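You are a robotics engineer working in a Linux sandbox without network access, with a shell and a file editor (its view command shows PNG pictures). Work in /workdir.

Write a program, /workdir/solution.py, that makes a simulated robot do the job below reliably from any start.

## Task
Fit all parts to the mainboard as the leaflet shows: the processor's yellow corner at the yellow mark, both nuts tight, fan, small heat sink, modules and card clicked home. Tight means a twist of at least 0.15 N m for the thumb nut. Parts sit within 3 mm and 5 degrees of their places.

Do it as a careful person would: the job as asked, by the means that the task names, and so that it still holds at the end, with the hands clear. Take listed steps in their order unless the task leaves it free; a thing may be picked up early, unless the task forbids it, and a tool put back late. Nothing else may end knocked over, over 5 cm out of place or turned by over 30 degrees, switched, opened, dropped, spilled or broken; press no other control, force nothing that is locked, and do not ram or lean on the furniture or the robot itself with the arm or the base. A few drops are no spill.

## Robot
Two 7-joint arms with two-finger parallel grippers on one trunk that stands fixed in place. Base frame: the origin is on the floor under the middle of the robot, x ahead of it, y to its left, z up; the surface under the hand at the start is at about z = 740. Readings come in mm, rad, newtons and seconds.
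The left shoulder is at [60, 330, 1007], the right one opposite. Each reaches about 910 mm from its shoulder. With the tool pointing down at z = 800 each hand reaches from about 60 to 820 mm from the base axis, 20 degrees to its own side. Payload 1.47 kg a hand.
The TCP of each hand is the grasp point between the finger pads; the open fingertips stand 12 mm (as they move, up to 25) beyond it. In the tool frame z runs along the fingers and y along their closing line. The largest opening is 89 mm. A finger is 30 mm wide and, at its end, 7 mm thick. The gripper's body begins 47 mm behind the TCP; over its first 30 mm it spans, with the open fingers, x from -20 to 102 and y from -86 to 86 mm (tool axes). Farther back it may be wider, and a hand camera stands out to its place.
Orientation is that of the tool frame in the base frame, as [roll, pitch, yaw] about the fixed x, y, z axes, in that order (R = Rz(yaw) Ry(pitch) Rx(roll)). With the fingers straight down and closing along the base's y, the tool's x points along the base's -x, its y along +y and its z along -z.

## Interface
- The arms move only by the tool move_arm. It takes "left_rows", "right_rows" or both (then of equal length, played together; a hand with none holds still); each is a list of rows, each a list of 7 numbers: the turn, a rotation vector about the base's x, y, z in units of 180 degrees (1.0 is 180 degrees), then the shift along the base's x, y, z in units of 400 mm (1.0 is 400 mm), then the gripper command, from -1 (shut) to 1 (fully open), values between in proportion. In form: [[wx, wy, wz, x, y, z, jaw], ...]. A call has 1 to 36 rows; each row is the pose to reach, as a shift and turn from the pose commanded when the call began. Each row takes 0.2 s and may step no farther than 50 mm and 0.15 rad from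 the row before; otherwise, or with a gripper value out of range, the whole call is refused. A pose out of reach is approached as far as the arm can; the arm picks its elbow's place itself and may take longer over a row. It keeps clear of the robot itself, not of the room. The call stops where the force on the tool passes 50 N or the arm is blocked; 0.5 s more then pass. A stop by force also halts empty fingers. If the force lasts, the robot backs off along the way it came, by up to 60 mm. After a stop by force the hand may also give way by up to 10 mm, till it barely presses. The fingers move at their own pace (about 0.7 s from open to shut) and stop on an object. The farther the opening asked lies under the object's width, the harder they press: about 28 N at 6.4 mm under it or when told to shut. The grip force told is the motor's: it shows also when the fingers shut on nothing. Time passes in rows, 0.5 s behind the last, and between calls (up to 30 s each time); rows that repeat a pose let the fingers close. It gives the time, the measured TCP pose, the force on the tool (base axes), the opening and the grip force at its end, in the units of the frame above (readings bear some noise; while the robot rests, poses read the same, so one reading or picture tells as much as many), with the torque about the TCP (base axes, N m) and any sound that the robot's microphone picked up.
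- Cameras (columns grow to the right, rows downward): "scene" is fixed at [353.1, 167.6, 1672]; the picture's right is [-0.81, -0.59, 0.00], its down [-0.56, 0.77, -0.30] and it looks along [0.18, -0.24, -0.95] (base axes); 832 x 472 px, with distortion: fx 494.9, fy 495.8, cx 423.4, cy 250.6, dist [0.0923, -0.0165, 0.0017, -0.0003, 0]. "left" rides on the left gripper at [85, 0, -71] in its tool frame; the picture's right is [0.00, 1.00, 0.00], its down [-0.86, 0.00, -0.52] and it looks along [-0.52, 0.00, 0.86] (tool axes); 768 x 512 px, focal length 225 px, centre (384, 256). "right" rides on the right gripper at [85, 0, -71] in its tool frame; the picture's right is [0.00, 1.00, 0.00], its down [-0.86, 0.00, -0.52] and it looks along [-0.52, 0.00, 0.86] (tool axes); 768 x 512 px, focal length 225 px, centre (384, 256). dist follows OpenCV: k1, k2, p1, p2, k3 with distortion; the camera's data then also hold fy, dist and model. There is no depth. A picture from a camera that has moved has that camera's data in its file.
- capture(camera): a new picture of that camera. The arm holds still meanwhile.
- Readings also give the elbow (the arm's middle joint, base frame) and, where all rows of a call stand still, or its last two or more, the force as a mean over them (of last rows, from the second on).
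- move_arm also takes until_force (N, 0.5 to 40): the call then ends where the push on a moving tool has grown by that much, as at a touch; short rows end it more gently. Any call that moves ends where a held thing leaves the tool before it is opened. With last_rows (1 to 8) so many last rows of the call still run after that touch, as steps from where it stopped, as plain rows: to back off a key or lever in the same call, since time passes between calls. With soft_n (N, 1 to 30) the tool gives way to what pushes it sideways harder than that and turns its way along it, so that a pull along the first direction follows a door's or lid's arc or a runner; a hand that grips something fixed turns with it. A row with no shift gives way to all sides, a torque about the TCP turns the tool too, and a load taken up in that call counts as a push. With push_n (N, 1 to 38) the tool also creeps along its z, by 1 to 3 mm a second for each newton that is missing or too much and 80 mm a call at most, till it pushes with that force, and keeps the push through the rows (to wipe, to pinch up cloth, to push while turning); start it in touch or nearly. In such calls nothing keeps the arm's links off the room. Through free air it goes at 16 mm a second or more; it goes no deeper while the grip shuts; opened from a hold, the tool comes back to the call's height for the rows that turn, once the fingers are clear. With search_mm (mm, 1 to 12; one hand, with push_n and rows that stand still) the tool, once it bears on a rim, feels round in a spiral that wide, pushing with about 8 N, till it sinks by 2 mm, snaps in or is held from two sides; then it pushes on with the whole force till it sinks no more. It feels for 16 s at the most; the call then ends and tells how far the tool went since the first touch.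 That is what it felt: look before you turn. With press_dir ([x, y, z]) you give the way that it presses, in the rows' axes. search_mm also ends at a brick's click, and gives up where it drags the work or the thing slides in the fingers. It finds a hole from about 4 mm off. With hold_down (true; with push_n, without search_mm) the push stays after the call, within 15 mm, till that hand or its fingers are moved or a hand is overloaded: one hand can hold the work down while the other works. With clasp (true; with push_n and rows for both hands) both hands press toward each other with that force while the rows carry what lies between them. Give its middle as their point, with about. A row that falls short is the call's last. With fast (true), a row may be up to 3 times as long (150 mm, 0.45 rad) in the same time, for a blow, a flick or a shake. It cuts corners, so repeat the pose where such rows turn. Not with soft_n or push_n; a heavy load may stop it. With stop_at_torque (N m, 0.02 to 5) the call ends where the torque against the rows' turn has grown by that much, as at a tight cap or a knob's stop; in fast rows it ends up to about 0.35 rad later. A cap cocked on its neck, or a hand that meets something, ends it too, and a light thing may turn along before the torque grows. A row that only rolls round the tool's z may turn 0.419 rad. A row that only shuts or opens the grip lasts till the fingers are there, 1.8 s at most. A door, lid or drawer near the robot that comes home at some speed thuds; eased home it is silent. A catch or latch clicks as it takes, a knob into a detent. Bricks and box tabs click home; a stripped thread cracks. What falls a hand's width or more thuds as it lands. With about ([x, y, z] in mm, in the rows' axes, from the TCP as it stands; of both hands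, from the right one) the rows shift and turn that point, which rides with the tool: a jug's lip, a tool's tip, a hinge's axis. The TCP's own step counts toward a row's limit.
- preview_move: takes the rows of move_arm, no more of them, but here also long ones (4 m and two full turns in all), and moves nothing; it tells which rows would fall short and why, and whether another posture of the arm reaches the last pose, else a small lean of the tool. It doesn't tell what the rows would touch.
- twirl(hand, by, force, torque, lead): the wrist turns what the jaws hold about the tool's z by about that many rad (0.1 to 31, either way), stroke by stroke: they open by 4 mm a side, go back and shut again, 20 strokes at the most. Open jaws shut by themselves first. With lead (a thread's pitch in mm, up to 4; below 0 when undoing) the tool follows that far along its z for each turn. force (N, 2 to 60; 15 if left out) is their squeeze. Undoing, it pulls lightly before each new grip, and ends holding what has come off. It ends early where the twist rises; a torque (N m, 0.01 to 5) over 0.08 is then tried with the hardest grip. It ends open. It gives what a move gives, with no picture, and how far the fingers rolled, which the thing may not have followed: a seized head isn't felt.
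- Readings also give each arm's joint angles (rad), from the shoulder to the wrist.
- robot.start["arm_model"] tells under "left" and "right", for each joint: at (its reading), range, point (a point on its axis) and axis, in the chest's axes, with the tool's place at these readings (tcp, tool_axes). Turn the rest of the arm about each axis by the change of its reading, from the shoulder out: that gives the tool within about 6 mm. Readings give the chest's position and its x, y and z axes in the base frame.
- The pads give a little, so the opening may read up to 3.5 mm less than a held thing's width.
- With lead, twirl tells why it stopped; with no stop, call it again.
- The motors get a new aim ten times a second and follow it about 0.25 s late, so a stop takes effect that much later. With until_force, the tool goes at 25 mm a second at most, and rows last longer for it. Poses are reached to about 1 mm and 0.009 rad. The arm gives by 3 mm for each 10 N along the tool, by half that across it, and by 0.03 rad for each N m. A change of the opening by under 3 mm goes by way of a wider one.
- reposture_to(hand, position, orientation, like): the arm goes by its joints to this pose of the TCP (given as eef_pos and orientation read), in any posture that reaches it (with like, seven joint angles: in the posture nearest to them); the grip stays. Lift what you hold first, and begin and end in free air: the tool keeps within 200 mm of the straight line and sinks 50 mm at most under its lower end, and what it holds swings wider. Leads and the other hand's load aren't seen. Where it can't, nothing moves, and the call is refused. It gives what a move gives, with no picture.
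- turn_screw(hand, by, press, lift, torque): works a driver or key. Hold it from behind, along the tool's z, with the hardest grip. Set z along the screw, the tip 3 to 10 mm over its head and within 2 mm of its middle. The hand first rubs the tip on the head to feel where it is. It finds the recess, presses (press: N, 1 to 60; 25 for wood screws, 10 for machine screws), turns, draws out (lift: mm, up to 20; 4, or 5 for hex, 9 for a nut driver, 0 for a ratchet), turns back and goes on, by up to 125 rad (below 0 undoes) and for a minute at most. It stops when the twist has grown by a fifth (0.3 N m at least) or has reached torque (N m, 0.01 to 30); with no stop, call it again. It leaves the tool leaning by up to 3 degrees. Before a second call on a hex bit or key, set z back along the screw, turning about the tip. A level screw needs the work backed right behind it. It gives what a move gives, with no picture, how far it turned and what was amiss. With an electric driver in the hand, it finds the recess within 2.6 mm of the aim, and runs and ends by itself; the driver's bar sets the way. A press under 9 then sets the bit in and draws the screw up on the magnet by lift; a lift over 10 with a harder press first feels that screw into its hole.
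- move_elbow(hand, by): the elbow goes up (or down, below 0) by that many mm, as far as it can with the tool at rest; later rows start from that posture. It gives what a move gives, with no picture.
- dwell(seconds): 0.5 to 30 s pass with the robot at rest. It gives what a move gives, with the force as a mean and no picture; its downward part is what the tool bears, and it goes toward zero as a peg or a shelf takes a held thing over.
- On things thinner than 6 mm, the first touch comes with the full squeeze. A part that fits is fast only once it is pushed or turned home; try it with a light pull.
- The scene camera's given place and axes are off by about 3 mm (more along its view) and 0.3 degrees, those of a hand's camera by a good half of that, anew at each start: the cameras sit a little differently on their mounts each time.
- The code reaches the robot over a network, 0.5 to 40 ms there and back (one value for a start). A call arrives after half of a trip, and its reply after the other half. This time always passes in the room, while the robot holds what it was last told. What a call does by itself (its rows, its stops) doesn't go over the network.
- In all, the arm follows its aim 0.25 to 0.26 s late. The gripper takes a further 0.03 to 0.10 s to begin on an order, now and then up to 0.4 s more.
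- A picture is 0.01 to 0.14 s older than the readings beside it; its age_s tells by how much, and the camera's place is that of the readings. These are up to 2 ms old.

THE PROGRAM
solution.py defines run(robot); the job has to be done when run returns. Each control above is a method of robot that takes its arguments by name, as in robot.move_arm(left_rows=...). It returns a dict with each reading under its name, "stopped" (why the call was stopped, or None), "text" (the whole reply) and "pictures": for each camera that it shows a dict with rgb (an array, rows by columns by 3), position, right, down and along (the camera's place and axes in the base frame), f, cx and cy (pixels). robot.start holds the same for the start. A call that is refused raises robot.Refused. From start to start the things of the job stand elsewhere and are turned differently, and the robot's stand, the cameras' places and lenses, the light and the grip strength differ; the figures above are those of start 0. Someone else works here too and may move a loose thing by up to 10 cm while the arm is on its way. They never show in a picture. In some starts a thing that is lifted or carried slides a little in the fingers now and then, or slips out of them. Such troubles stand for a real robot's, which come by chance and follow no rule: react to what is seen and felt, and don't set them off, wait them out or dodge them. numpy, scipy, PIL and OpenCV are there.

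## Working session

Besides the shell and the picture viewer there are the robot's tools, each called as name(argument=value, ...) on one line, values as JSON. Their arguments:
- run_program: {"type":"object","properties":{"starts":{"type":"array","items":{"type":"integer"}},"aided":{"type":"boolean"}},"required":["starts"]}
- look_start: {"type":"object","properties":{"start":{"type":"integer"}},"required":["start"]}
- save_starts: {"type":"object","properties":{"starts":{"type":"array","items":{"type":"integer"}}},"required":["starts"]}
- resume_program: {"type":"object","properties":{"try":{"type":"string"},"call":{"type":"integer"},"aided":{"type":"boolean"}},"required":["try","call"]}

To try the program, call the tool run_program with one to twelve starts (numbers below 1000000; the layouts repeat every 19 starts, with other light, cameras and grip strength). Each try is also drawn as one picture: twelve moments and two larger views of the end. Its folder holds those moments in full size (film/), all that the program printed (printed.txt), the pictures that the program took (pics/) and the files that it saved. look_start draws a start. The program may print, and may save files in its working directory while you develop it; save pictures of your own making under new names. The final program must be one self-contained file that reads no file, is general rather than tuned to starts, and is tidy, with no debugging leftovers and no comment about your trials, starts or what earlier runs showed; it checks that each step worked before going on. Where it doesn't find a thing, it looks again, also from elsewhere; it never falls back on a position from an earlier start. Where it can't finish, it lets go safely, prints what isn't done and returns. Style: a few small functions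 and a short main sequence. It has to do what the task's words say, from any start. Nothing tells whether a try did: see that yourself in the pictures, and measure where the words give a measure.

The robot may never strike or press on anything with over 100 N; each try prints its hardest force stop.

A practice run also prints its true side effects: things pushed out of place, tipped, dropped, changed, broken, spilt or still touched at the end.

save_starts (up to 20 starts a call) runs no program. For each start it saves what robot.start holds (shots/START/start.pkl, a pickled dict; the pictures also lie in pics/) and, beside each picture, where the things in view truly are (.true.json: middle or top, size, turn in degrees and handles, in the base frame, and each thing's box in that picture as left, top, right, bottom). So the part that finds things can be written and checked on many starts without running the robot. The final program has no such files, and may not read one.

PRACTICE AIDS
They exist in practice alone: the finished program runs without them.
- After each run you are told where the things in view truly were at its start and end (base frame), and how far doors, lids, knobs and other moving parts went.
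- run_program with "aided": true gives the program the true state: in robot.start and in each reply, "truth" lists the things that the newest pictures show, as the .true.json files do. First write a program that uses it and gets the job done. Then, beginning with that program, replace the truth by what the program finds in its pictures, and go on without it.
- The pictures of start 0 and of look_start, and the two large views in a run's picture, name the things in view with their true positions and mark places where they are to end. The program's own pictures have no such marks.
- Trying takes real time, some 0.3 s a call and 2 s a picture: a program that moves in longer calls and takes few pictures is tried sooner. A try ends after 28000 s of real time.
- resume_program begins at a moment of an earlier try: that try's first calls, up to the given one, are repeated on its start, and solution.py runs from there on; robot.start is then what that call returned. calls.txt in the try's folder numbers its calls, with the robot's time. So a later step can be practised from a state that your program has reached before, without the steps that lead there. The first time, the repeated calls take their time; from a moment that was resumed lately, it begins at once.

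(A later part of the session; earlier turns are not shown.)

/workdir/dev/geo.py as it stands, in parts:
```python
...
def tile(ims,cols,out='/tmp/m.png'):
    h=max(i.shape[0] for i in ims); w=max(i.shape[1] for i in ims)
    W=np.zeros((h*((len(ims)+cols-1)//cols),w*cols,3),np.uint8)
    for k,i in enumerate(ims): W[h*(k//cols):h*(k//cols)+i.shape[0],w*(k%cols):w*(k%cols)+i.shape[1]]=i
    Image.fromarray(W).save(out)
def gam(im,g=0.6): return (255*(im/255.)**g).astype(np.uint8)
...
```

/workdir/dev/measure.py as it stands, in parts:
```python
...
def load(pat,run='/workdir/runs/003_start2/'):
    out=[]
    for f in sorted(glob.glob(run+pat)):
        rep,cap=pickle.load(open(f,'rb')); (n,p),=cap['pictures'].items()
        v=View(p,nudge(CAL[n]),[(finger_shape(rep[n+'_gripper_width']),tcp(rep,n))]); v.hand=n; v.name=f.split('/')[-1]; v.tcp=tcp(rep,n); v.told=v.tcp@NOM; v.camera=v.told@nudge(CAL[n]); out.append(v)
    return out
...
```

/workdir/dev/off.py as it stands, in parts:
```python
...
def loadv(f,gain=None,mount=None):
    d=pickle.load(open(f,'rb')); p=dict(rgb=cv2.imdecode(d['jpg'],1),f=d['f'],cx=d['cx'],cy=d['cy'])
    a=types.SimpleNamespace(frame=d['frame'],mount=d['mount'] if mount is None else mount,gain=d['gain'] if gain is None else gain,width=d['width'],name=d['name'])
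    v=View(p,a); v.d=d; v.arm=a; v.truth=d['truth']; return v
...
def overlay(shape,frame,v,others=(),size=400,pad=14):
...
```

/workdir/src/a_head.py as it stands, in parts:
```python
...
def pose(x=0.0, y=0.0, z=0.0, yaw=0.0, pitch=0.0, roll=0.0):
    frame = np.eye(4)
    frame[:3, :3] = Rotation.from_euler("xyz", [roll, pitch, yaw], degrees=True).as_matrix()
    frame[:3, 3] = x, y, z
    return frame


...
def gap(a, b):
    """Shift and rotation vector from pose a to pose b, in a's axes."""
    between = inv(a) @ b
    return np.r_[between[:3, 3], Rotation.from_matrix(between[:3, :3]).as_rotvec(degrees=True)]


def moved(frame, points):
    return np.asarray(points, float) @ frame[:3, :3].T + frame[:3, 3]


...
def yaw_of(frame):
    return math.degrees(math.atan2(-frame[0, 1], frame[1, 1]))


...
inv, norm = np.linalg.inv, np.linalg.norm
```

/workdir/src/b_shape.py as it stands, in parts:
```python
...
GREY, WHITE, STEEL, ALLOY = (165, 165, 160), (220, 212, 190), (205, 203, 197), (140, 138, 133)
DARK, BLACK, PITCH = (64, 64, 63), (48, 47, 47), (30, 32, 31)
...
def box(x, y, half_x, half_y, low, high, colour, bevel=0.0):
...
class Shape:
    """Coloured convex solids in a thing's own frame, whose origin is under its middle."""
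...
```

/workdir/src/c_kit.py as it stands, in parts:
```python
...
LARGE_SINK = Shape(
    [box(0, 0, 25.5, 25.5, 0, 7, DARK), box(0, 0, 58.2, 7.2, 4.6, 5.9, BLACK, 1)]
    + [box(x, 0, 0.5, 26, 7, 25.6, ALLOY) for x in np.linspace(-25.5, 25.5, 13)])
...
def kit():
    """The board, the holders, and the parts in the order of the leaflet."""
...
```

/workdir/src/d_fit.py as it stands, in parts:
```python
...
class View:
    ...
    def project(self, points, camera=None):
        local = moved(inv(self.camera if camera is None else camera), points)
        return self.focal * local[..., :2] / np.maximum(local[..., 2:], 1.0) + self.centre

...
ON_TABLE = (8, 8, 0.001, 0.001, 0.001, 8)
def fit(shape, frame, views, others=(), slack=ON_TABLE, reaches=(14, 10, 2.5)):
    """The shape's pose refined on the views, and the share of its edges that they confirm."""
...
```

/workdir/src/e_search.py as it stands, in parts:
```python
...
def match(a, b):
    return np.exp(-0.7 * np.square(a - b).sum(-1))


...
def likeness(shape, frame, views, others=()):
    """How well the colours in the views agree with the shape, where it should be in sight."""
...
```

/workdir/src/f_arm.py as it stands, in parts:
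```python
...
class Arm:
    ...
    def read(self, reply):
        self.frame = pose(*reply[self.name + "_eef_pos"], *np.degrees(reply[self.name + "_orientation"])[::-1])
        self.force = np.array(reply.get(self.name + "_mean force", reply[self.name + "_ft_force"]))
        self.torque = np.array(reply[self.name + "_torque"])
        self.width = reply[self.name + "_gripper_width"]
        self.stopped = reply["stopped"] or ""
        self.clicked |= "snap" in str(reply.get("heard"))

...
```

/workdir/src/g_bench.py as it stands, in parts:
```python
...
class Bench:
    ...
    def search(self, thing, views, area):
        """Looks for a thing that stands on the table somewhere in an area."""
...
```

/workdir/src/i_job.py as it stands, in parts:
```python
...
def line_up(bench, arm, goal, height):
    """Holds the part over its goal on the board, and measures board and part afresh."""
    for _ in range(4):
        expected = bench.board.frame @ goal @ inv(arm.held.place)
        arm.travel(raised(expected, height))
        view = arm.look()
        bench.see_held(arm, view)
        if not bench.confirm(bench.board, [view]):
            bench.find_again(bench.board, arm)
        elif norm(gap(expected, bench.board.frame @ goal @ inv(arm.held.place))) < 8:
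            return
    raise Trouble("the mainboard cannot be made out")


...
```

```bash
cd /workdir; grep -n 'look v\|=====' runs/010_start9/log.txt | tr '\n' ' ' | sed -E 's/[0-9]+: +//g; s/#[0-9]+ look //g' | cut -c1-700; cat >> dev/off.py <<'E'
KIT={t.name:t for t in (lambda k:[k[0],*k[1],*k[2]])(kit())}
def V(run,st,i): return loadv(f'/workdir/runs/{run:03d}_start{st}/v{i:03d}.pkl')
def known(v): return {n:f for n,f,b in v.d['things'] if f is not None}
def scene_of(v,*wo): return [(KIT[n].shape,f) for n,f in known(v).items() if n not in wo]
def tru(v,name):
    th=v.truth['things'] if isinstance(v.truth,dict) else v.truth
    return [t for t in th if name in t['name']]
def crop(v,frame,shape,size=400,pad=14,g=0.7):
    px=v.project(moved(frame,shape.corners)); lo=np.clip(px.min(0)-pad,0,[767,511]); hi=np.clip(px.max(0)+pad,0,[767,511])
    s=size/max(max(hi-lo),20); M=np.array([[s,0,-lo[0]*s],[0,s,-lo[1]*s]])
    return gam(np.clip(cv2.warpAffine(v.image,M,(size,size),flags=cv2.INTER_CUBIC),0,255),g)
E
grep -n 'def tile' -A8 dev/geo.py
```

```text
v001 v002 v003 v004 v005 v006 v007 v008 v009 v010 ===== processor v011 v012 v013 v014 ===== large heat sink v015 v016 v017 v018 ===== first thumb nut v019 v020 v021 v022 ===== second thumb nut v023 v024 v025 v026 ===== screw first thumb nut v027 ===== screw second thumb nut v028 ===== screw first thumb nut v029 ===== screw second thumb nut v030 ===== fan v031 v032 v033 v034 v035 v036 v037 v038 
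77:def tile(ims,cols,out='/tmp/m.png'):
78-    h=max(i.shape[0] for i in ims); w=max(i.shape[1] for i in ims)
79-    W=np.zeros((h*((len(ims)+cols-1)//cols),w*cols,3),np.uint8)
80-    for k,i in enumerate(ims): W[h*(k//cols):h*(k//cols)+i.shape[0],w*(k%cols):w*(k%cols)+i.shape[1]]=i
81-    Image.fromarray(W).save(out)
82-def gam(im,g=0.6): return (255*(im/255.)**g).astype(np.uint8)
83-def world(c,yaw,P): return np.asarray(P,float)@Rz(yaw).T+np.array([c[0],c[1],740])
84-def best(V,P,n):
85-    V=[v for v in V if visible(v,proj(v,P))]
```

```bash
cd /workdir; export OMP_NUM_THREADS=1; cat > /tmp/a1.py <<'E'
exec(open('/workdir/dev/off.py').read())
ims=[]
for i in (15,17,18,27):
    v=V(10,9,i); k=known(v); n='large heat sink'; ims.append(crop(v,k[n],KIT[n].shape,330))
for i in (15,17,18,33):
    v=V(10,9,i); k=known(v); n='large heat sink' if i<30 else 'fan'; ims.append(overlay(KIT[n].shape,fit(KIT[n].shape,k[n],[v],scene_of(v,n),(3,3,1,.1,.1,1),(4,2.5))[0],v,scene_of(v,n),330))
tile(ims,4)
E
python3 /tmp/a1.py
```

```text
(no output)
```

View /tmp/m.png

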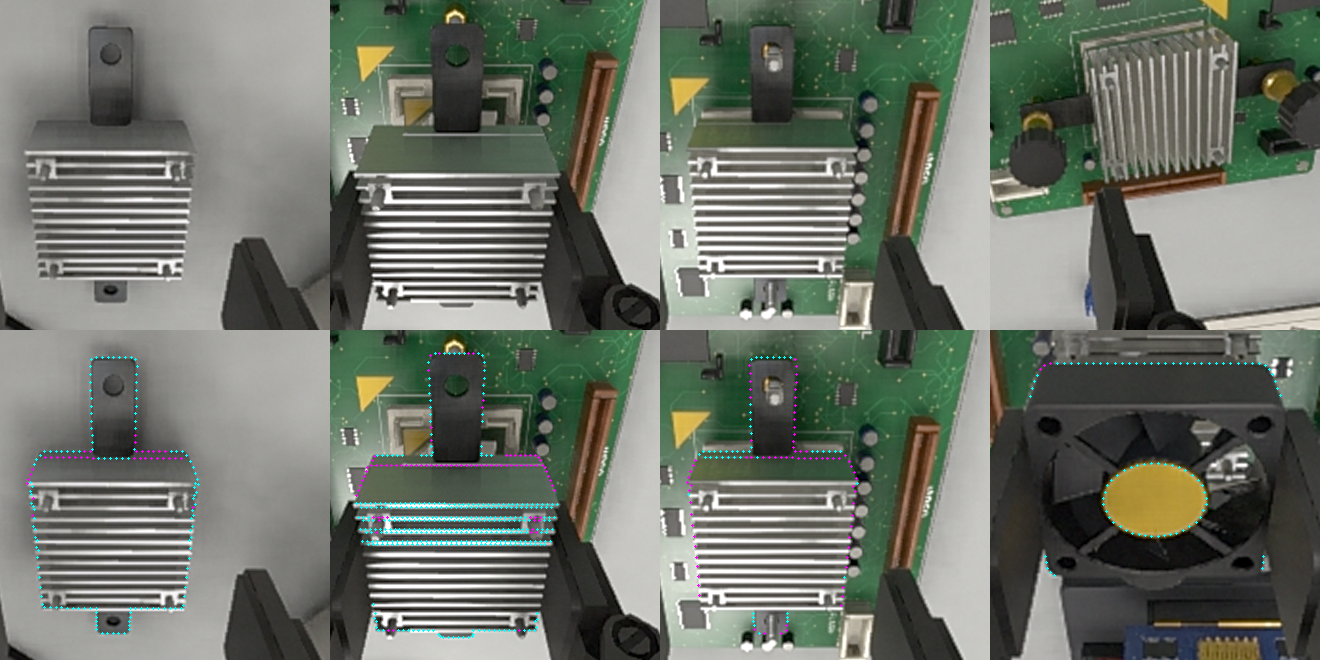

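```bash
cd /workdir; export OMP_NUM_THREADS=1; cat > /tmp/a2.py <<'E'
exec(open('/workdir/dev/off.py').read())
n='large heat sink'; c=[]
for f in glob.glob('/workdir/runs/010_start[12489]/v0*.pkl'):
    d=pickle.load(open(f,'rb')); k={a:b for a,b,_ in d['things'] if b is not None}
    if n not in k or k['fan'][2,3]>760 or int(f[-7:-4])<11: continue
    cam=d['frame']@d['mount']; e=moved(inv(k[n]),cam[:3,3]); p=moved(inv(cam),k[n][:3,3]); 
    if p[2]>0 and abs(p[0]/p[2])<1.3 and abs(p[1]/p[2])<0.9 and norm(e)<230: c.append((e[2]/norm(e),f,e.round()))
c.sort(key=lambda x:x[0]); ims=[]
for _,f,e in c[:8]:
    v=loadv(f); print(f[-22:],e); ims.append(crop(v,known(v)[n],KIT[n].shape,330,4))
tile(ims,4)
E
python3 /tmp/a2.py
```

```text
Traceback (most recent call last):
  File "/tmp/a2.py", line 5, in <module>
    if n not in k or k['fan'][2,3]>760 or int(f[-7:-4])<11: continue
                     ~^^^^^^^
KeyError: 'fan'
```

View /tmp/m.png

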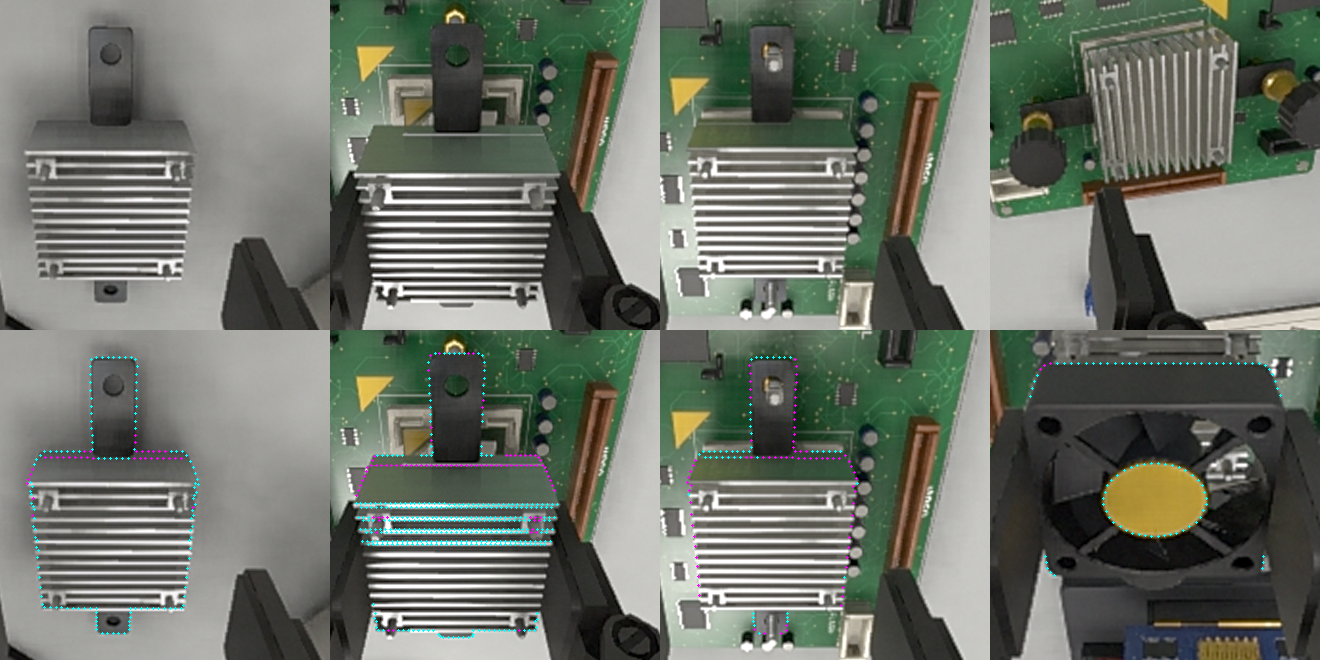

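```bash
cd /workdir; export OMP_NUM_THREADS=1; cat > /tmp/a3.py <<'E'
exec(open('/workdir/dev/off.py').read())
n='large heat sink'; data={'table':[],'held':[],'seat':[]}
for st in (0,1,2,4,6,8,9,10,13):
    L=open(f'/workdir/runs/010_start{st}/log.txt').read()
    import re
    seg=L[L.index('===== large'):]; seg=seg[:seg.index('===== fan')] if '===== fan' in seg else seg
    ids=[int(x) for x in re.findall(r'look v(\d+)',seg)]
    for j,i in enumerate(ids):
        v=V(10,st,i); b={a:b for a,_,b in v.d['things']}[n]
        kind='table' if b is None else 'seat' if b=='mainboard' else 'held'
        if tru(v,n) and (kind!='seat' or j in (3,len(ids)-1)): data[kind].append(v)
bar=box(0,0,58.2,7.2,4.6,5.9,BLACK,1)
fins=lambda c,t,z=7:[box(x,0,t,26,z,25.6,c) for x in np.linspace(-25.5,25.5,13)]
M={'old':LARGE_SINK,'solid':Shape([box(0,0,26,26,0,25.6,ALLOY),bar]),'solidS':Shape([box(0,0,26,26,0,25.6,STEEL),bar]),
 'fins':Shape([box(0,0,26,26,0,7,ALLOY),bar]+fins(ALLOY,.5)),'finsS':Shape([box(0,0,26,26,0,7,STEEL),box(0,0,25,25.8,7,7.1,DARK),bar]+fins(STEEL,.5))}
for m,S in M.items():
  for kind,vs in data.items():
    E=[]
    for v in vs:
        f=known(v)[n]; t=tru(v,n)[0]
        sl=ON_TABLE if kind=='table' else (1,1,.001,.001,.001,1)
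        f=pose(t['centre'][0],t['centre'][1],t['centre'][2]-15.3 if kind=='held' else 740 if kind=='table' else 766.8,yaw_of(f))
        g,sc=fit(S,f@pose(.7,.7),[v],scene_of(v,n),sl,(4,2.5)); e=gap(f,g); sg=np.sign(moved(inv(f),v.camera[:3,3])[0])
        E.append([e[0]*sg,e[1],sc,likeness(S,g,[v],scene_of(v,n))])
    E=np.array(E); print(m,kind,len(E),'mean',E.mean(0),'sd',E.std(0),'min',E.min(0)[2:])
E
python3 /tmp/a3.py
```

```text
old table 9 mean [0.09 0.06 0.79 0.75] sd [0.35 0.34 0.04 0.07] min [0.74 0.62]
old held 18 mean [ 0.11 -0.1   0.68  0.63] sd [0.34 0.29 0.07 0.04] min [0.55 0.57]
old seat 18 mean [0.3  0.18 0.52 0.67] sd [0.33 0.37 0.1  0.04] min [0.36 0.6 ]
solid table 9 mean [-0.04  0.    0.66  0.61] sd [0.35 0.33 0.05 0.05] min [0.6  0.54]
solid held 18 mean [0.14 0.09 0.6  0.54] sd [0.45 0.36 0.11 0.05] min [0.43 0.48]
solid seat 18 mean [0.2  0.05 0.72 0.57] sd [0.55 0.35 0.08 0.06] min [0.58 0.43]
solidS table 9 mean [-0.16  0.07  0.78  0.45] sd [0.31 0.32 0.08 0.05] min [0.65 0.37]
solidS held 18 mean [ 0.11 -0.05  0.67  0.43] sd [0.41 0.33 0.11 0.06] min [0.54 0.34]
solidS seat 18 mean [0.18 0.04 0.71 0.42] sd [0.55 0.35 0.08 0.07] min [0.6  0.27]
fins table 9 mean [-0.05  0.07  0.85  0.75] sd [0.35 0.34 0.06 0.06] min [0.77 0.65]
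fins held 18 mean [ 0.1  -0.08  0.71  0.64] sd [0.34 0.29 0.07 0.04] min [0.6  0.57]
fins seat 18 mean [0.   0.12 0.53 0.69] sd [0.31 0.3  0.11 0.04] min [0.37 0.63]
finsS table 9 mean [-0.06  0.11  0.87  0.6 ] sd [0.35 0.38 0.06 0.06] min [0.74 0.54]
finsS held 18 mean [ 0.1  -0.06  0.74  0.53] sd [0.34 0.32 0.08 0.07] min [0.63 0.4 ]
finsS seat 18 mean [-0.06  0.12  0.64  0.62] sd [0.29 0.32 0.13 0.07] min [0.4  0.49]
```

```bash
cd /workdir; awk '/===== small/,0' runs/010_start13/log.txt | head -36 | cut -c1-180 | grep -v 'judge mainb\|look v'; for s in 1 2 4 8 10 6; do awk '/===== small/,/===== flash/' runs/010_start$s/log.txt | grep 'plan\|RESULT' | head -5| cut -c1-150; done
```

```text
  ===== small heat sink
  plan small heat sink 7.8 left (array([  23.,    0., -178.]), [(472, 65), (430, 29)])
  #304 505s l approach n26  at [599.2 142.5 818.5] e [-1.  -0.4  0.6] [-0.  -0.1  0.1] f [-0.5 -0.3  0. ] w 37.0 q7 1.66 tw 64 st 473  
  judge small heat sink [604.2 147.1 740. ] yaw 45.3 tilt [-0.  0.] moved [-0.6  0.1 -0.  -0.   0.  -0.1] edges 0.90 like 0.59
      truth-est [ 0.8 -0.1  0. ] yaw -134.0 tilt 0
  #307 507s l pick n2  at [598.  141.9 797.1] e [-1.7 -0.6 -0.8] [0. 0. 0.] f [-0.4  0.1 -0.2] w 37.0 q7 1.69 tw 65 st 471  
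  #308 509s l pick n8 {'until_force': 5} at [601.2 143.5 772.4] e [ 1.5  1.  -0.5] [0. 0. 0.] f [-0.7  0.2 -0.2] w 37.0 q7 1.72 tw 64 st 472  
  #309 511s l pick n1  at [601.2 143.5 772.3] e [ 0.9  0.6 -0.4] [0. 0. 0.] f [-0.1 -0.1  0. ] w 26.2 q7 1.72 tw 64 st 472  
  #310 512s l pick n5  at [600.8 142.6 792.7] e [ 0.1 -0.5  0.2] [ 0.1 -0.1  0. ] f [ 0.5 -0.4 -0.1] w 26.2 q7 1.69 tw 64 st 473  
  #311 515s l line_up n12  at [532.8  30.7 865.7] e [-0.4  0.3  0.8] [-0.1  0.1 -0. ] f [-0.1 -0.3  0.3] w 26.2 q7 0.98 tw 29 st 438  
  judge small heat sink [537.   30.2 832.4] yaw -3.3 tilt [-0.2  0.7] moved [-0.5 -0.  -1.1  0.   0.7  0. ] edges 0.53 like 0.36
  judge small heat sink [537.2  30.2 832.7] yaw -3.3 tilt [-0.2  0.4] moved [-1.3 -0.   3.1  0.   0.4  0. ] edges 0.51 like 0.36
     held truth-est [ 0.9 -0.3  1.6] yaw 177.0 tilt 0
      truth-est [ 0.1 -0.2 -0.5] yaw -93.0 tilt 0
  #314 518s l line_up n3  at [532.1  29.5 807.7] e [-1.  -0.7  0.8] [-0.  -0.1  0. ] f [-0.3 -0.3 -1. ] w 26.2 q7 1.13 tw 29 st 429  
  judge small heat sink [536.8  29.5 774. ] yaw -3.3 tilt [ 0.1 -0.5] moved [ 0.2 -0.  -0.4 -0.  -0.7 -0. ] edges 0.38 like 0.32
  judge small heat sink [536.8  29.5 774. ] yaw -3.3 tilt [ 0.1 -0.6] moved [-0.9 -0.   3.5 -0.  -0.7 -0. ] edges 0.41 like 0.32
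     held truth-est [ 0.4 -0.5  1.7] yaw 177.0 tilt 0
      truth-est [-0.2 -0.1 -0.5] yaw -93.0 tilt 0
  #317 521s l insert n3 {'until_force': 4} at [532.8  30.2 799.4] e [-0.7  0.   0.5] [ 0.  -0.1 -0.1] f [ 0.1 -0.8 -0.3] w 26.2 q7 1.14 tw 29 st 429  
  #318 523s l insert n8 {'until_force': 3} at [535.2  30.4 794.1] e [1.7 0.2 4.2] [ 0.1 -0.1 -0.1] f [0.1 0.1 0.5] w 26.2 q7 1.15 tw 29 st 431  stopped in row 6 (left hand): the fo
        rel [1.6 0.4 3.1 0.1 0.1 0.2]
  #319 523s l press n1  at [534.9  30.  794. ] e [ 0.5 -0.3  1.1] [-0.   0.1 -0. ] f [0.2 1.2 1.9] w 26.2 q7 1.15 tw 29 st 431  
        rel [ 1.4 -0.   3.1  0.1  0.   0.2]
  #320 524s l press n1  at [534.1  30.1 793.8] e [ 0.2 -0.2  1.7] [-0.2  0.5 -0. ] f [0.8 0.1 3. ] w 26.2 q7 1.17 tw 29 st 428  
        rel [ 0.9 -0.1  2.9 -0.1 -0.4  0.1]
  #321 525s l press n1  at [534.1  30.1 793.8] e [ 0.5 -0.2  2.2] [-0.1  0.3  0. ] f [-1.3  0.3  4.8] w 26.2 q7 1.17 tw 29 st 428  
        rel [ 0.9 -0.1  2.9 -0.1 -0.4  0.1]
  #322 526s l press n1  at [534.   30.  793.7] e [ 0.7 -0.3  2.4] [-0.   0.4 -0.1] f [-0.1  0.3  6.5] w 26.2 q7 1.17 tw 29 st 428  
        rel [ 0.9 -0.2  2.8 -0.1 -0.6  0.2]
  #323 526s l press n1  at [533.9  30.  793.7] e [ 0.8 -0.3  2.7] [-0.1  0.4  0. ] f [ 0.6 -0.1  7.6] w 26.2 q7 1.18 tw 29 st 427  
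  plan small heat sink 8.4 left (array([ 12.,  12., -89.]), [(628, -34), (415, 35)])
  RESULT insert small heat sink [-0.1  0.7 -1.5  0.2  0.1  0.1] True
  plan small heat sink 9.2 left (array([-16.,  16.,  89.]), [(528, 90), (418, 25)])
  RESULT insert small heat sink [ 0.1  0.1 -1.4 -0.1 -0.1  0. ] True
  plan small heat sink 8.0 left (array([ 12.,  12., -89.]), [(561, -42), (393, 39)])
  RESULT insert small heat sink [ 0.2  0.5 -1.2  0.  -0.   0. ] True
  plan small heat sink 8.1 left (array([  23.,    0., -178.]), [(531, 10), (476, 15)])
  RESULT insert small heat sink [-0.9  0.  -0.8 -0.1 -0.1 -0.1] True
  plan small heat sink 8.4 left (array([  23.,    0., -178.]), [(601, 14), (421, 26)])
  RESULT insert small heat sink [-0.9  0.3 -1.4  0.   0.2  0.2] True
  plan small heat sink 9.2 left (array([  31.,    0., -177.]), [(585, 13), (449, 34)])
  RESULT lost the small heat sink slipped out of the fingers
  plan small heat sink 8.3 left (array([ 12.,  12., -89.]), [(588, 14), (466, 34)])
  plan small heat sink 9.0 left (array([ 12.,  12., -89.]), [(577, 8), (466, 34)])
  plan small heat sink 8.3 left (array([ 12.,  12., -89.]), [(586, 10), (466, 34)])
```

```bash
cd /workdir; awk '/===== small/,0' runs/010_start13/log.txt | sed -n 37,100p | cut -c1-150 | sed -E 's/ at \[[^]]*\]//; s/q7.*st [0-9]+//' | grep -v 'look v' | awk '/rel \[/{printf "%s\n",$0; next}{printf "%s",$0}' | cut -c1-200 | head -24; export OMP_NUM_THREADS=1; cat > /tmp/a4.py <<'E'
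exec(open('/workdir/dev/off.py').read())
import re
n='small heat sink'; ims=[]
for st,js in ((13,(0,1,2,3)),(6,(0,-9,-7,-1))):
    L=open(f'/workdir/runs/010_start{st}/log.txt').read(); ids=[int(x) for x in re.findall(r'look v(\d+)',L[L.index('===== small'):])]
    for j in js:
        v=V(10,st,ids[j]); ims.append(crop(v,known(v)[n],KIT[n].shape,300,40)); print(st,ids[j],[(t['centre'],t['yaw'],t['tilt']) for t in tru(v,n)])
tile(ims,4)
E
python3 /tmp/a4.py
```

```text
        rel [ 0.9 -0.2  2.8 -0.1 -0.8  0.1]
  #324 527s l press n1  e [ 0.7 -0.5  2.7] [ 0.   0.4 -0.1] f [ 0.3  1.4 10.7] w 26.2           rel [ 0.8 -0.4  2.7 -0.1 -1.   0.2]
  #325 528s l press n1  e [ 0.7 -0.8  2.7] [ 0.   0.4 -0. ] f [-0.3  2.1 13.3] w 26.2           rel [ 0.8 -0.6  2.6 -0.1 -1.1  0.2]
  #326 528s l press n1  e [ 0.4 -1.   2.9] [-0.   0.3  0.1] f [ 0.6  1.1 13.3] w 26.2           rel [ 0.5 -0.7  2.8 -0.1 -1.2  0.1]
  #327 529s l press n1  e [ 0.1 -0.3  1.1] [-0.1  0.1  0. ] f [ 0.7  1.3 14.8] w 26.2           rel [ 0.4 -0.7  2.7 -0.2 -1.3  0.1]
  #328 530s l press n1  e [ 0.2 -0.7  1.9] [-0.1  0.1  0.1] f [-1.   1.5 17.1] w 26.2           rel [ 0.4 -0.7  2.7 -0.2 -1.3  0. ]
  #329 531s l press n1  e [ 0.4 -0.9  2.1] [-0.1  0.2  0.1] f [-2.7  1.4 18.4] w 26.2           rel [ 0.5 -0.7  2.5 -0.2 -1.4 -0. ]
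  #330 531s l press n1  e [ 0.6 -0.8  2.2] [-0.2  0.2  0.1] f [-1.5  0.2 20.2] w 26.2           rel [ 0.5 -0.6  2.2 -0.3 -1.5 -0.1]
  #331 532s l unload n1  e [-1.2  0.5 -6. ] [ 0.1 -0.6 -0.1] f [ 2.5 -1.   8.1] w 26.2     #332 533s l unload n1  e [-0.1  0.1 -1. ] [ 0.  -0.2 -0. ] f [ 3.6 -0.7  7.4] w 26.2     #333 534s l unload n
  #335 536s l press n1  e [-1.   0.4  0.6] [ 0.  -0.2 -0. ] f [-0.6 -0.5  8.5] w 26.2           rel [-1.8  0.5 -0.8 -0.1 -0.3  0.1]
  #336 537s l press n1  e [-1.3  0.5  1.6] [ 0.1 -0.3  0.1] f [-4.1  2.4 11.1] w 26.2           rel [-1.7  0.4 -0.8  0.  -0.1  0. ]
  #337 537s l press n1  e [-1.3  0.3  2.1] [ 0.1 -0.4  0.1] f [-7.   4.6 14.9] w 26.2           rel [-1.8  0.4 -0.9  0.1  0.1 -0. ]
  #338 538s l press n1  e [-1.1  0.1  2.4] [ 0.1 -0.2  0.1] f [-6.8  4.5 18. ] w 26.2           rel [-1.7  0.4 -1.   0.1  0.1 -0. ]
  #339 539s l press n1  e [-1.2  0.1  2.6] [-0.1 -0.   0. ] f [-8.3  5.4 21. ] w 26.2           rel [-1.7  0.3 -0.9 -0.   0.  -0.1]
  #340 540s l unload n1  e [-0.1 -0.3 -3.1] [-0.1 -0.   0. ] f [-4.1  1.8 10.3] w 26.2     #341 540s l unload n1  e [ 0.3 -0.1 -1.6] [ 0.   0.2 -0.1] f [-2.9  1.6  7.8] w 26.2     #342 541s l unload n
  #344 543s l press n1  e [-0.5  0.2  0.5] [ 0. -0. -0.] f [-3.1  1.1  8. ] w 26.2           rel [-1.6  0.4 -0.8 -0.  -0.1  0. ]
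  #345 544s l press n1  e [-0.9  0.3  1.5] [ 0.  -0.1 -0. ] f [-2.6  1.3  9.7] w 26.2           rel [-1.7  0.4 -0.8 -0.   0.   0. ]
  #346 545s l press n1  e [-1.2  0.2  2. ] [ 0.1 -0.3  0.1] f [-7.6  3.1 13.3] w 26.2           rel [-1.7  0.4 -1.   0.1  0.2 -0.1]
  #347 546s l press n1  e [-1.1  0.2  2.3] [ 0.1 -0.2  0.1] f [-8.9  3.8 15.6] w 26.2           rel [-1.7  0.4 -1.1  0.1  0.2 -0.1]
  #348 546s l press n1  e [-0.9  0.1  2.6] [ 0.  -0.2  0.1] f [-10.8   5.7  18.9] w 26.2           rel [-1.7  0.4 -1.1  0.1  0.3 -0.1]
  #349 547s l press n1  e [-0.6 -0.   2.7] [ 0.  -0.1  0.1] f [-11.6   5.9  21.8] w 26.2           rel [-1.6  0.4 -1.1  0.1  0.3 -0.1]
  #350 548s l unload n1  e [ 0.4 -0.5 -3.3] [-0.1  0.1 -0. ] f [-6.3  2.1 11.5] w 26.2     #351 548s l unload n1  e [ 0.5 -0.1 -1.9] [-0.   0.2 -0.1] f [-3.2 -1.3  6.3] w 26.2     #352 549s l unload n
13 35 [([605.0, 147.0, 749.0], -134.0, 0)]
13 36 [([538.0, 30.0, 843.0], 177.0, 0)]
13 37 [([537.0, 29.0, 785.0], 177.0, 0)]
13 38 [([539.0, 31.0, 784.0], 177.0, 2)]
6 35 [([741.0, 25.0, 749.0], 78.0, 0)]
6 61 [([717.0, 20.0, 753.0], 71.0, 90)]
6 63 [([586.0, 36.0, 849.0], 93.0, 88)]
6 69 [([585.0, 36.0, 788.0], 94.0, 89)]
```

View /tmp/m.png

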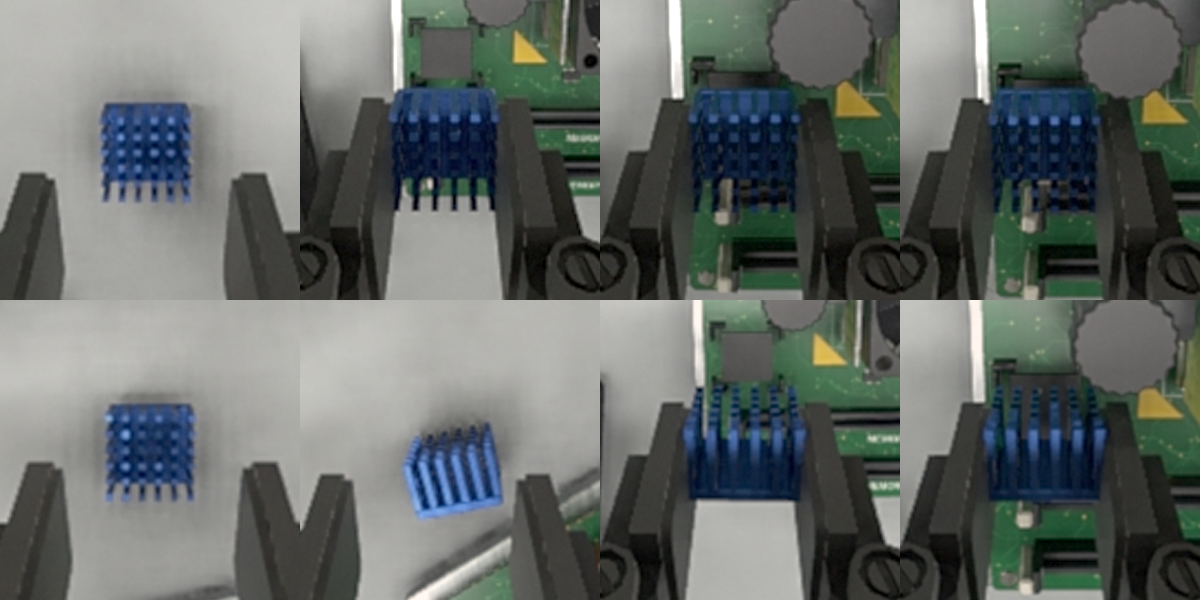

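```bash
cd /workdir; awk '/===== small/,0' runs/010_start6/log.txt | head -14 | cut -c1-200; grep -h 'snap' runs/010_start13/log.txt | cut -c1-150;  awk '/===== second thumb/,0' runs/010_start0/log.txt | grep -v 'judge\|look' | head -14 | cut -c1-200
```

```text
  ===== small heat sink
  plan small heat sink 9.2 left (array([  31.,    0., -177.]), [(585, 13), (449, 34)])
  #350 542s l approach n18  at [732.2  26.  820.8] e [-0.6 -1.5  2.3] [-0.3 -0.1  0.1] f [0.  0.2 0.1] w 36.8 q7 0.61 tw 13 st 584  
  #352 look v035
  judge small heat sink [740.4  25.1 740. ] yaw -11.5 tilt [0. 0.] moved [-0.6 -0.9 -0.  -0.   0.  -0. ] edges 0.86 like 0.55
      truth-est [ 0.6 -0.1  0. ] yaw 78.0 tilt 0
  #353 544s l pick n2  at [731.2  26.  798.5] e [-0.8 -0.8  0. ] [-0.3 -0.1  0. ] f [-0.1  0.  -0.3] w 36.8 q7 0.64 tw 13 st 583  
  #354 546s l pick n8 {'until_force': 5} at [731.2  27.2 772.9] e [-0.8  0.4 -0.6] [-0.3 -0.1  0. ] f [-0.8  0.7  1.6] w 36.8 q7 0.66 tw 13 st 583  
  #355 547s l pick n1  at [731.1  27.2 772.8] e [-0.6  0.3 -0.5] [0.2 0.2 0.1] f [-0.1 -0.3 -0.2] w 26.0 q7 0.67 tw 13 st 582  
  #356 549s l pick n5  at [732.6  26.7 793.1] e [ 1.1 -0.3  0. ] [0.1 0.1 0.1] f [-0.2 -0.2 -0.6] w 26.0 q7 0.65 tw 13 st 583  
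  #357 551s l line_up n10  at [598.7  31.9 883.3] e [28.9 -3.5 17.9] [-1.3  0.   2.7] f [-0.2  0.   1. ] w 0.0 q7 1.03 tw 30 st 479 thud stopped in row 9 (left hand): the held thing left the tool; 
  RESULT lost the small heat sink slipped out of the fingers
  #359 557s l look_at n22  at [609.8  30.1 928.9] e [ 1.7 -1.8 -1.1] [0.2 0.2 0.3] f [-0.1 -0.  -0.4] w 0.0 q7 -1.06 tw -80 st 575  
  #361 look v036
  #296 492s l press n1  at [566.5 -37.8 817.3] e [-0.5  0.5  1.4] [0.2 0.1 0.1] f [-5.2  6.1  4.7] w 50.1 q7 -0.58 tw -57 st 552 snap 
  ===== second thumb nut
  plan second thumb nut 3.8 right (array([ 0., -0., 60.]), [(312, -40), (418, 0)])
  #114 211s r approach n11  at [ 442.3 -285.9  838.3] e [-0.9 -1.5  0.3] [ 0.2 -0.3  0.1] f [-0.2  0.5  0.3] w 32.6 q7 -1.16 tw -40 st 320  
      truth-est [-0.4  0.3  2. ] yaw -73.0 tilt 0
      truth-est [-0.3 -0.2 -0.2] yaw -73.0 tilt 0
  #118 214s r pick n2  at [ 440.9 -284.6  818.7] e [-1.4 -1.9  0.8] [-0.2  0.1 -0.1] f [ 0.  -0.2 -0.3] w 32.6 q7 -1.16 tw -40 st 313  
  #119 216s r pick n8 {'until_force': 5} at [ 442.3 -282.2  792.3] e [-0.   0.5 -0.6] [-0.2  0.1 -0.1] f [ 0.3 -0.2  0. ] w 32.6 q7 -1.18 tw -40 st 310  
  #120 218s r pick n1  at [ 442.2 -282.2  792.3] e [-0.1  0.3 -0.4] [-0.1  0.1 -0.1] f [0.1 0.  0.4] w 21.6 q7 -1.18 tw -40 st 310  
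  #121 219s r pick n5  at [ 442.7 -281.7  812.5] e [ 0.4  0.7 -0. ] [-0.1  0.1 -0. ] f [-0.1  0.7  0.2] w 21.6 q7 -1.14 tw -40 st 314  
  #122 222s r line_up n12  at [440.8 -20.1 898.6] e [1.9 0.2 1.1] [ 0.2 -0.3  0.1] f [0.1 0.6 0.1] w 0.0 q7 -0.53 tw -0 st 438 thud stopped in row 12 (right hand): the held thing left the tool
  RESULT lost the second thumb nut slipped out of the fingers
      unseen
      truth-est [ 0.2  0.1 -0.5] yaw 9.0 tilt 0
  #135 253s r park n10  at [ 399.9 -318.8  958.8] e [-0.1  1.2 -1.2] [-0.1  0.  -0.3] f [-0.2 -0.2  0.3] w 0.0 q7 0.83 tw 90 st 331  
```

```bash
cd /workdir; df -h . | tail -1; du -sh runs; cat > dev/prof.py <<'E'
import sys,re,glob
run,name=sys.argv[1],sys.argv[2]
for d in sorted(glob.glob(f'/workdir/runs/{run}_start*'),key=lambda d:int(d.split('start')[-1])):
    if sys.argv[3:] and d.split('start')[-1] not in sys.argv[3:]: continue
    o=[];f=0
    for l in open(d+'/log.txt'):
        m=re.search(r' f \[([^\]]*)\]',l)
        if m: f=float(m[1].split()[2]); 
        if ' insert n6' in l and 'until' not in l or ' wiggle ' in l: o.append('W')
        m=re.match(r' +rel \[([^\]]*)\]',l)
        if m:
            e=[float(x) for x in m[1].split()]; o.append((f'({e[0]:.1f},{e[1]:.1f})' if not o or o[-1]=='W' else '')+f'{e[2]:.1f}:{f:.0f}')
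        if 'RESULT insert' in l:
            if name in l: print(d.split('start')[-1],' '.join(o),l.split('[')[1].split(']')[0].split()[:3],l.split()[-1])
            o=[]
E
for n in memory card flash cell; do echo $n; python3 dev/prof.py 010 $n | tr -d "',"; done; echo fan; python3 dev/prof.py 010 fan 2 6 8 10 13| tr -d "',"; echo small;  python3 dev/prof.py 010 small 1 2 4 8 10| tr -d "',"; python3 dev/prof.py 010 'large' 1 2 4 8 10| tr -d "',";
```

```text
/dev/vda        252G  2.7G   79G   4% /
1.3G	runs
memory
2 (-0.50.3)10.5:0 10.5:3 10.2:4 9.8:5 9.6:5 7.1:3 6.3:4 5.9:6 5.8:7 5.6:9 5.5:10 5.3:10 4.9:12 4.1:14 4.0:16 3.8:16 1.2:14 [-0.1 0.3 1.2] True
2 (-0.30.6)7.3:-0 7.4:0 7.1:2 5.8:3 5.1:5 4.8:5 2.2:4 1.8:4 1.4:5 1.0:8 0.6:8 0.2:11 -0.3:13 -0.3:14 -0.5:14 -0.7:16 -1.1:17 -4.6:14 [-0.4 0.4 -4.6] True
4 (0.30.5)9.1:-0 9.2:-0 9.2:4 8.7:5 6.9:4 5.2:4 4.8:6 4.4:7 4.2:9 4.2:8 3.9:10 3.3:12 3.1:12 2.3:14 2.2:15 -0.5:12 [0.4 0. -0.5] True
4 (1.21.1)11.5:0 11.6:0 10.1:2 9.4:2 8.4:5 8.3:5 6.5:4 5.1:3 4.9:5 4.8:6 4.4:7 4.0:9 3.8:11 3.4:13 3.2:14 2.9:16 0.0:11 [0.2 0.2 0.] True
8 (0.31.3)12.0:-0 12.0:2 12.0:2 11.9:4 11.4:4 11.3:5 8.6:3 7.9:5 7.6:5 7.5:5 6.8:8 6.7:8 6.4:12 6.0:13 5.7:15 5.5:15 2.9:13 [0.6 0.1 2.9] True
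8 (0.80.3)3.3:-1 3.6:1 3.3:3 2.9:4 2.8:5 0.6:3 -0.2:4 -0.6:4 -1.0:6 -1.2:8 -1.4:9 -1.7:11 -2.0:12 -2.4:14 -2.7:14 -3.2:17 -3.4:18 -6.3:13 [1. 0.3 -6.3] True
10 (0.4-1.0)9.4:-2 9.7:1 9.3:2 9.0:4 7.8:4 6.8:4 6.0:4 5.6:4 5.4:5 5.0:7 4.8:8 4.4:10 3.9:11 3.9:12 3.7:14 3.4:15 3.0:17 -0.7:12 [0.4 0.4 -0.7] True
10 (0.61.1)8.5:-1 8.2:2 7.4:-0 6.0:2 6.0:3 5.5:3 4.5:5 4.4:5 1.5:4 1.1:6 1.0:6 1.0:6 0.1:10 0.0:11 -0.2:11 -0.4:12 -0.4:15 -0.6:16 -0.8:17 -1.3:19 -5.2:15 [-0. -0. -5.2] True
card
2 (0.1-0.1)6.8:-1 6.8:2 6.8:4 6.3:5 6.2:7 5.9:7 5.1:8 5.0:8 4.5:9 4.3:11 4.0:12 3.5:14 3.2:15 0.1:13 [-0.1 -0.2 0.1] True
4 (-0.6-0.1)6.9:-0 6.9:2 6.6:3 6.2:4 6.2:4 5.7:7 5.4:9 4.4:9 4.2:9 3.6:10 3.4:11 3.1:14 2.9:14 2.7:16 -1.0:12 [-0.6 0.2 -1.] True
8 (1.10.2)9.8:-0 10.5:2 9.6:3 8.9:4 8.8:3 8.5:3 6.0:4 6.0:4 6.0:5 5.5:8 5.2:7 5.0:8 4.7:10 4.6:12 4.3:12 4.2:14 3.9:14 3.7:15 0.6:14 [-0.8 0.2 0.6] True
10 (-0.10.1)6.6:1 6.7:0 6.6:3 6.5:3 6.4:4 5.8:6 5.7:7 5.2:6 5.0:8 4.4:9 4.4:10 3.9:12 3.6:14 3.3:15 3.2:15 2.9:16 0.2:12 [0.1 0.3 0.2] True
flash
1 (-0.10.0)5.0:-1 5.3:-0 5.1:3 4.7:4 4.0:6 3.5:7 3.1:8 2.6:10 1.9:11 0.4:9 -1.0:8 [-0.1 0.1 -1.] True
2 (-0.2-0.1)7.5:-1 7.8:1 7.1:3 5.9:2 5.2:4 5.0:5 4.3:5 3.8:8 3.1:8 3.0:9 2.6:9 0.1:7 [-0.3 0.1 0.1] True
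4 (-0.30.4)7.3:1 7.0:2 6.5:2 5.9:2 5.4:2 4.7:5 4.1:6 4.0:8 3.8:8 2.9:9 2.5:10 0.7:9 -0.6:8 [-0.3 0.4 -0.6] True
8 (0.60.2)5.6:-1 5.6:3 5.6:4 5.2:5 4.7:6 4.5:6 3.9:8 3.5:8 3.2:8 3.1:9 2.9:10 -0.9:8 [0.8 0.3 -0.9] True
10 (0.10.2)6.1:-1 6.1:0 6.1:2 5.7:3 5.6:4 4.8:5 4.3:6 3.6:8 3.3:8 3.2:9 2.6:10 -0.8:9 [-0.1 0.6 -0.8] True
cell
2 (0.00.3)-0.3:2 -0.3:3 -0.4:5 [0.2 0.3 -0.4] False
4 (0.8-0.3)0.5:0 -0.0:1 -0.4:3 -0.8:5 [1.1 0.3 -0.8] False
8 (0.20.6)-0.3:1 -0.3:0 -0.4:3 -0.4:3 -0.4:4 -0.4:7 [0.2 0.6 -0.4] False
10 (1.62.4)9.6:0 [1.6 2.4 9.6] False
10 (0.1-0.4)0.3:0 0.3:-1 0.3:3 0.2:5 [-0.1 0.1 0.2] False
fan
2 (0.5-0.2)5.2:1 3.8:0 2.6:-1 1.4:1 0.5:2 -0.0:1 -0.3:3 -1.0:4 [0. 1.2 -1.] True
6 (2.11.3)4.5:0 4.5:1 4.4:4 4.2:7 4.2:9 4.2:9 4.2:12 4.3:14 4.3:14 4.3:16 4.3:15 4.2:17 4.1:20 W (-0.92.6)-1.9:1 [-0.9 2.6 -1.9] True
8 (0.4-0.1)0.9:1 -0.6:-1 [-0.2 -0.4 -0.6] True
10 (-0.1-0.7)4.4:0 4.4:1 4.4:4 4.4:4 4.3:7 4.3:8 4.3:11 4.3:12 4.3:12 4.3:13 4.3:15 4.3:18 4.2:21 W (-0.82.3)-1.9:-0 [-0.8 2.3 -1.9] True
13 (0.2-0.1)3.1:0 3.0:2 -0.5:-0 -0.5:1 -0.5:2 -0.7:2 -1.6:5 [0.7 0.6 -1.6] True
small
1 (-0.30.2)2.0:-1 2.3:2 -0.2:-1 -0.2:0 -0.5:4 -1.5:4 [-0.1 0.7 -1.5] True
2 (-0.3-0.2)1.5:0 0.1:1 -0.7:1 -0.9:1 -1.4:6 -1.4:4 -1.4:8 [0.1 0.1 -1.4] True
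4 (-0.20.2)2.0:1 1.9:3 1.8:6 -1.2:-1 [0.2 0.5 -1.2] True
8 (-0.20.8)2.5:0 2.5:2 2.3:4 2.0:4 -0.5:6 -0.6:7 -0.5:9 -0.5:9 -0.5:11 -0.6:14 -0.6:14 -0.6:16 -0.6:18 -0.6:21 W (-0.90.0)-0.8:7 [-0.9 0. -0.8] True
10 (-0.10.9)2.3:1 2.2:0 -1.4:1 [-0.9 0.3 -1.4] True
1 (-0.9-0.7)-0.7:0 -0.7:2 -0.7:4 [-0.8 -0.7 -0.7] False
2 (-0.40.1)-0.5:-0 -0.5:3 -0.5:4 -0.6:5 [-0.3 0.2 -0.6] False
4 (-0.00.0)-0.4:1 -0.4:3 -0.5:4 [0.1 0.1 -0.5] False
8 (0.5-1.2)-0.2:-0 -0.4:-2 -0.9:1 -0.9:3 -0.9:5 [-0.5 -0.5 -0.9] False
10 (0.9-1.6)14.3:0 14.2:1 11.7:-1 10.7:-0 10.3:-1 8.7:-1 7.8:-1 6.6:-0 4.9:-0 3.7:-0 1.7:-1 0.1:-1 -0.6:-1 -0.6:-0 -0.6:2 -0.6:4 -0.6:7 [-0.1 0.5 -0.6] False
```

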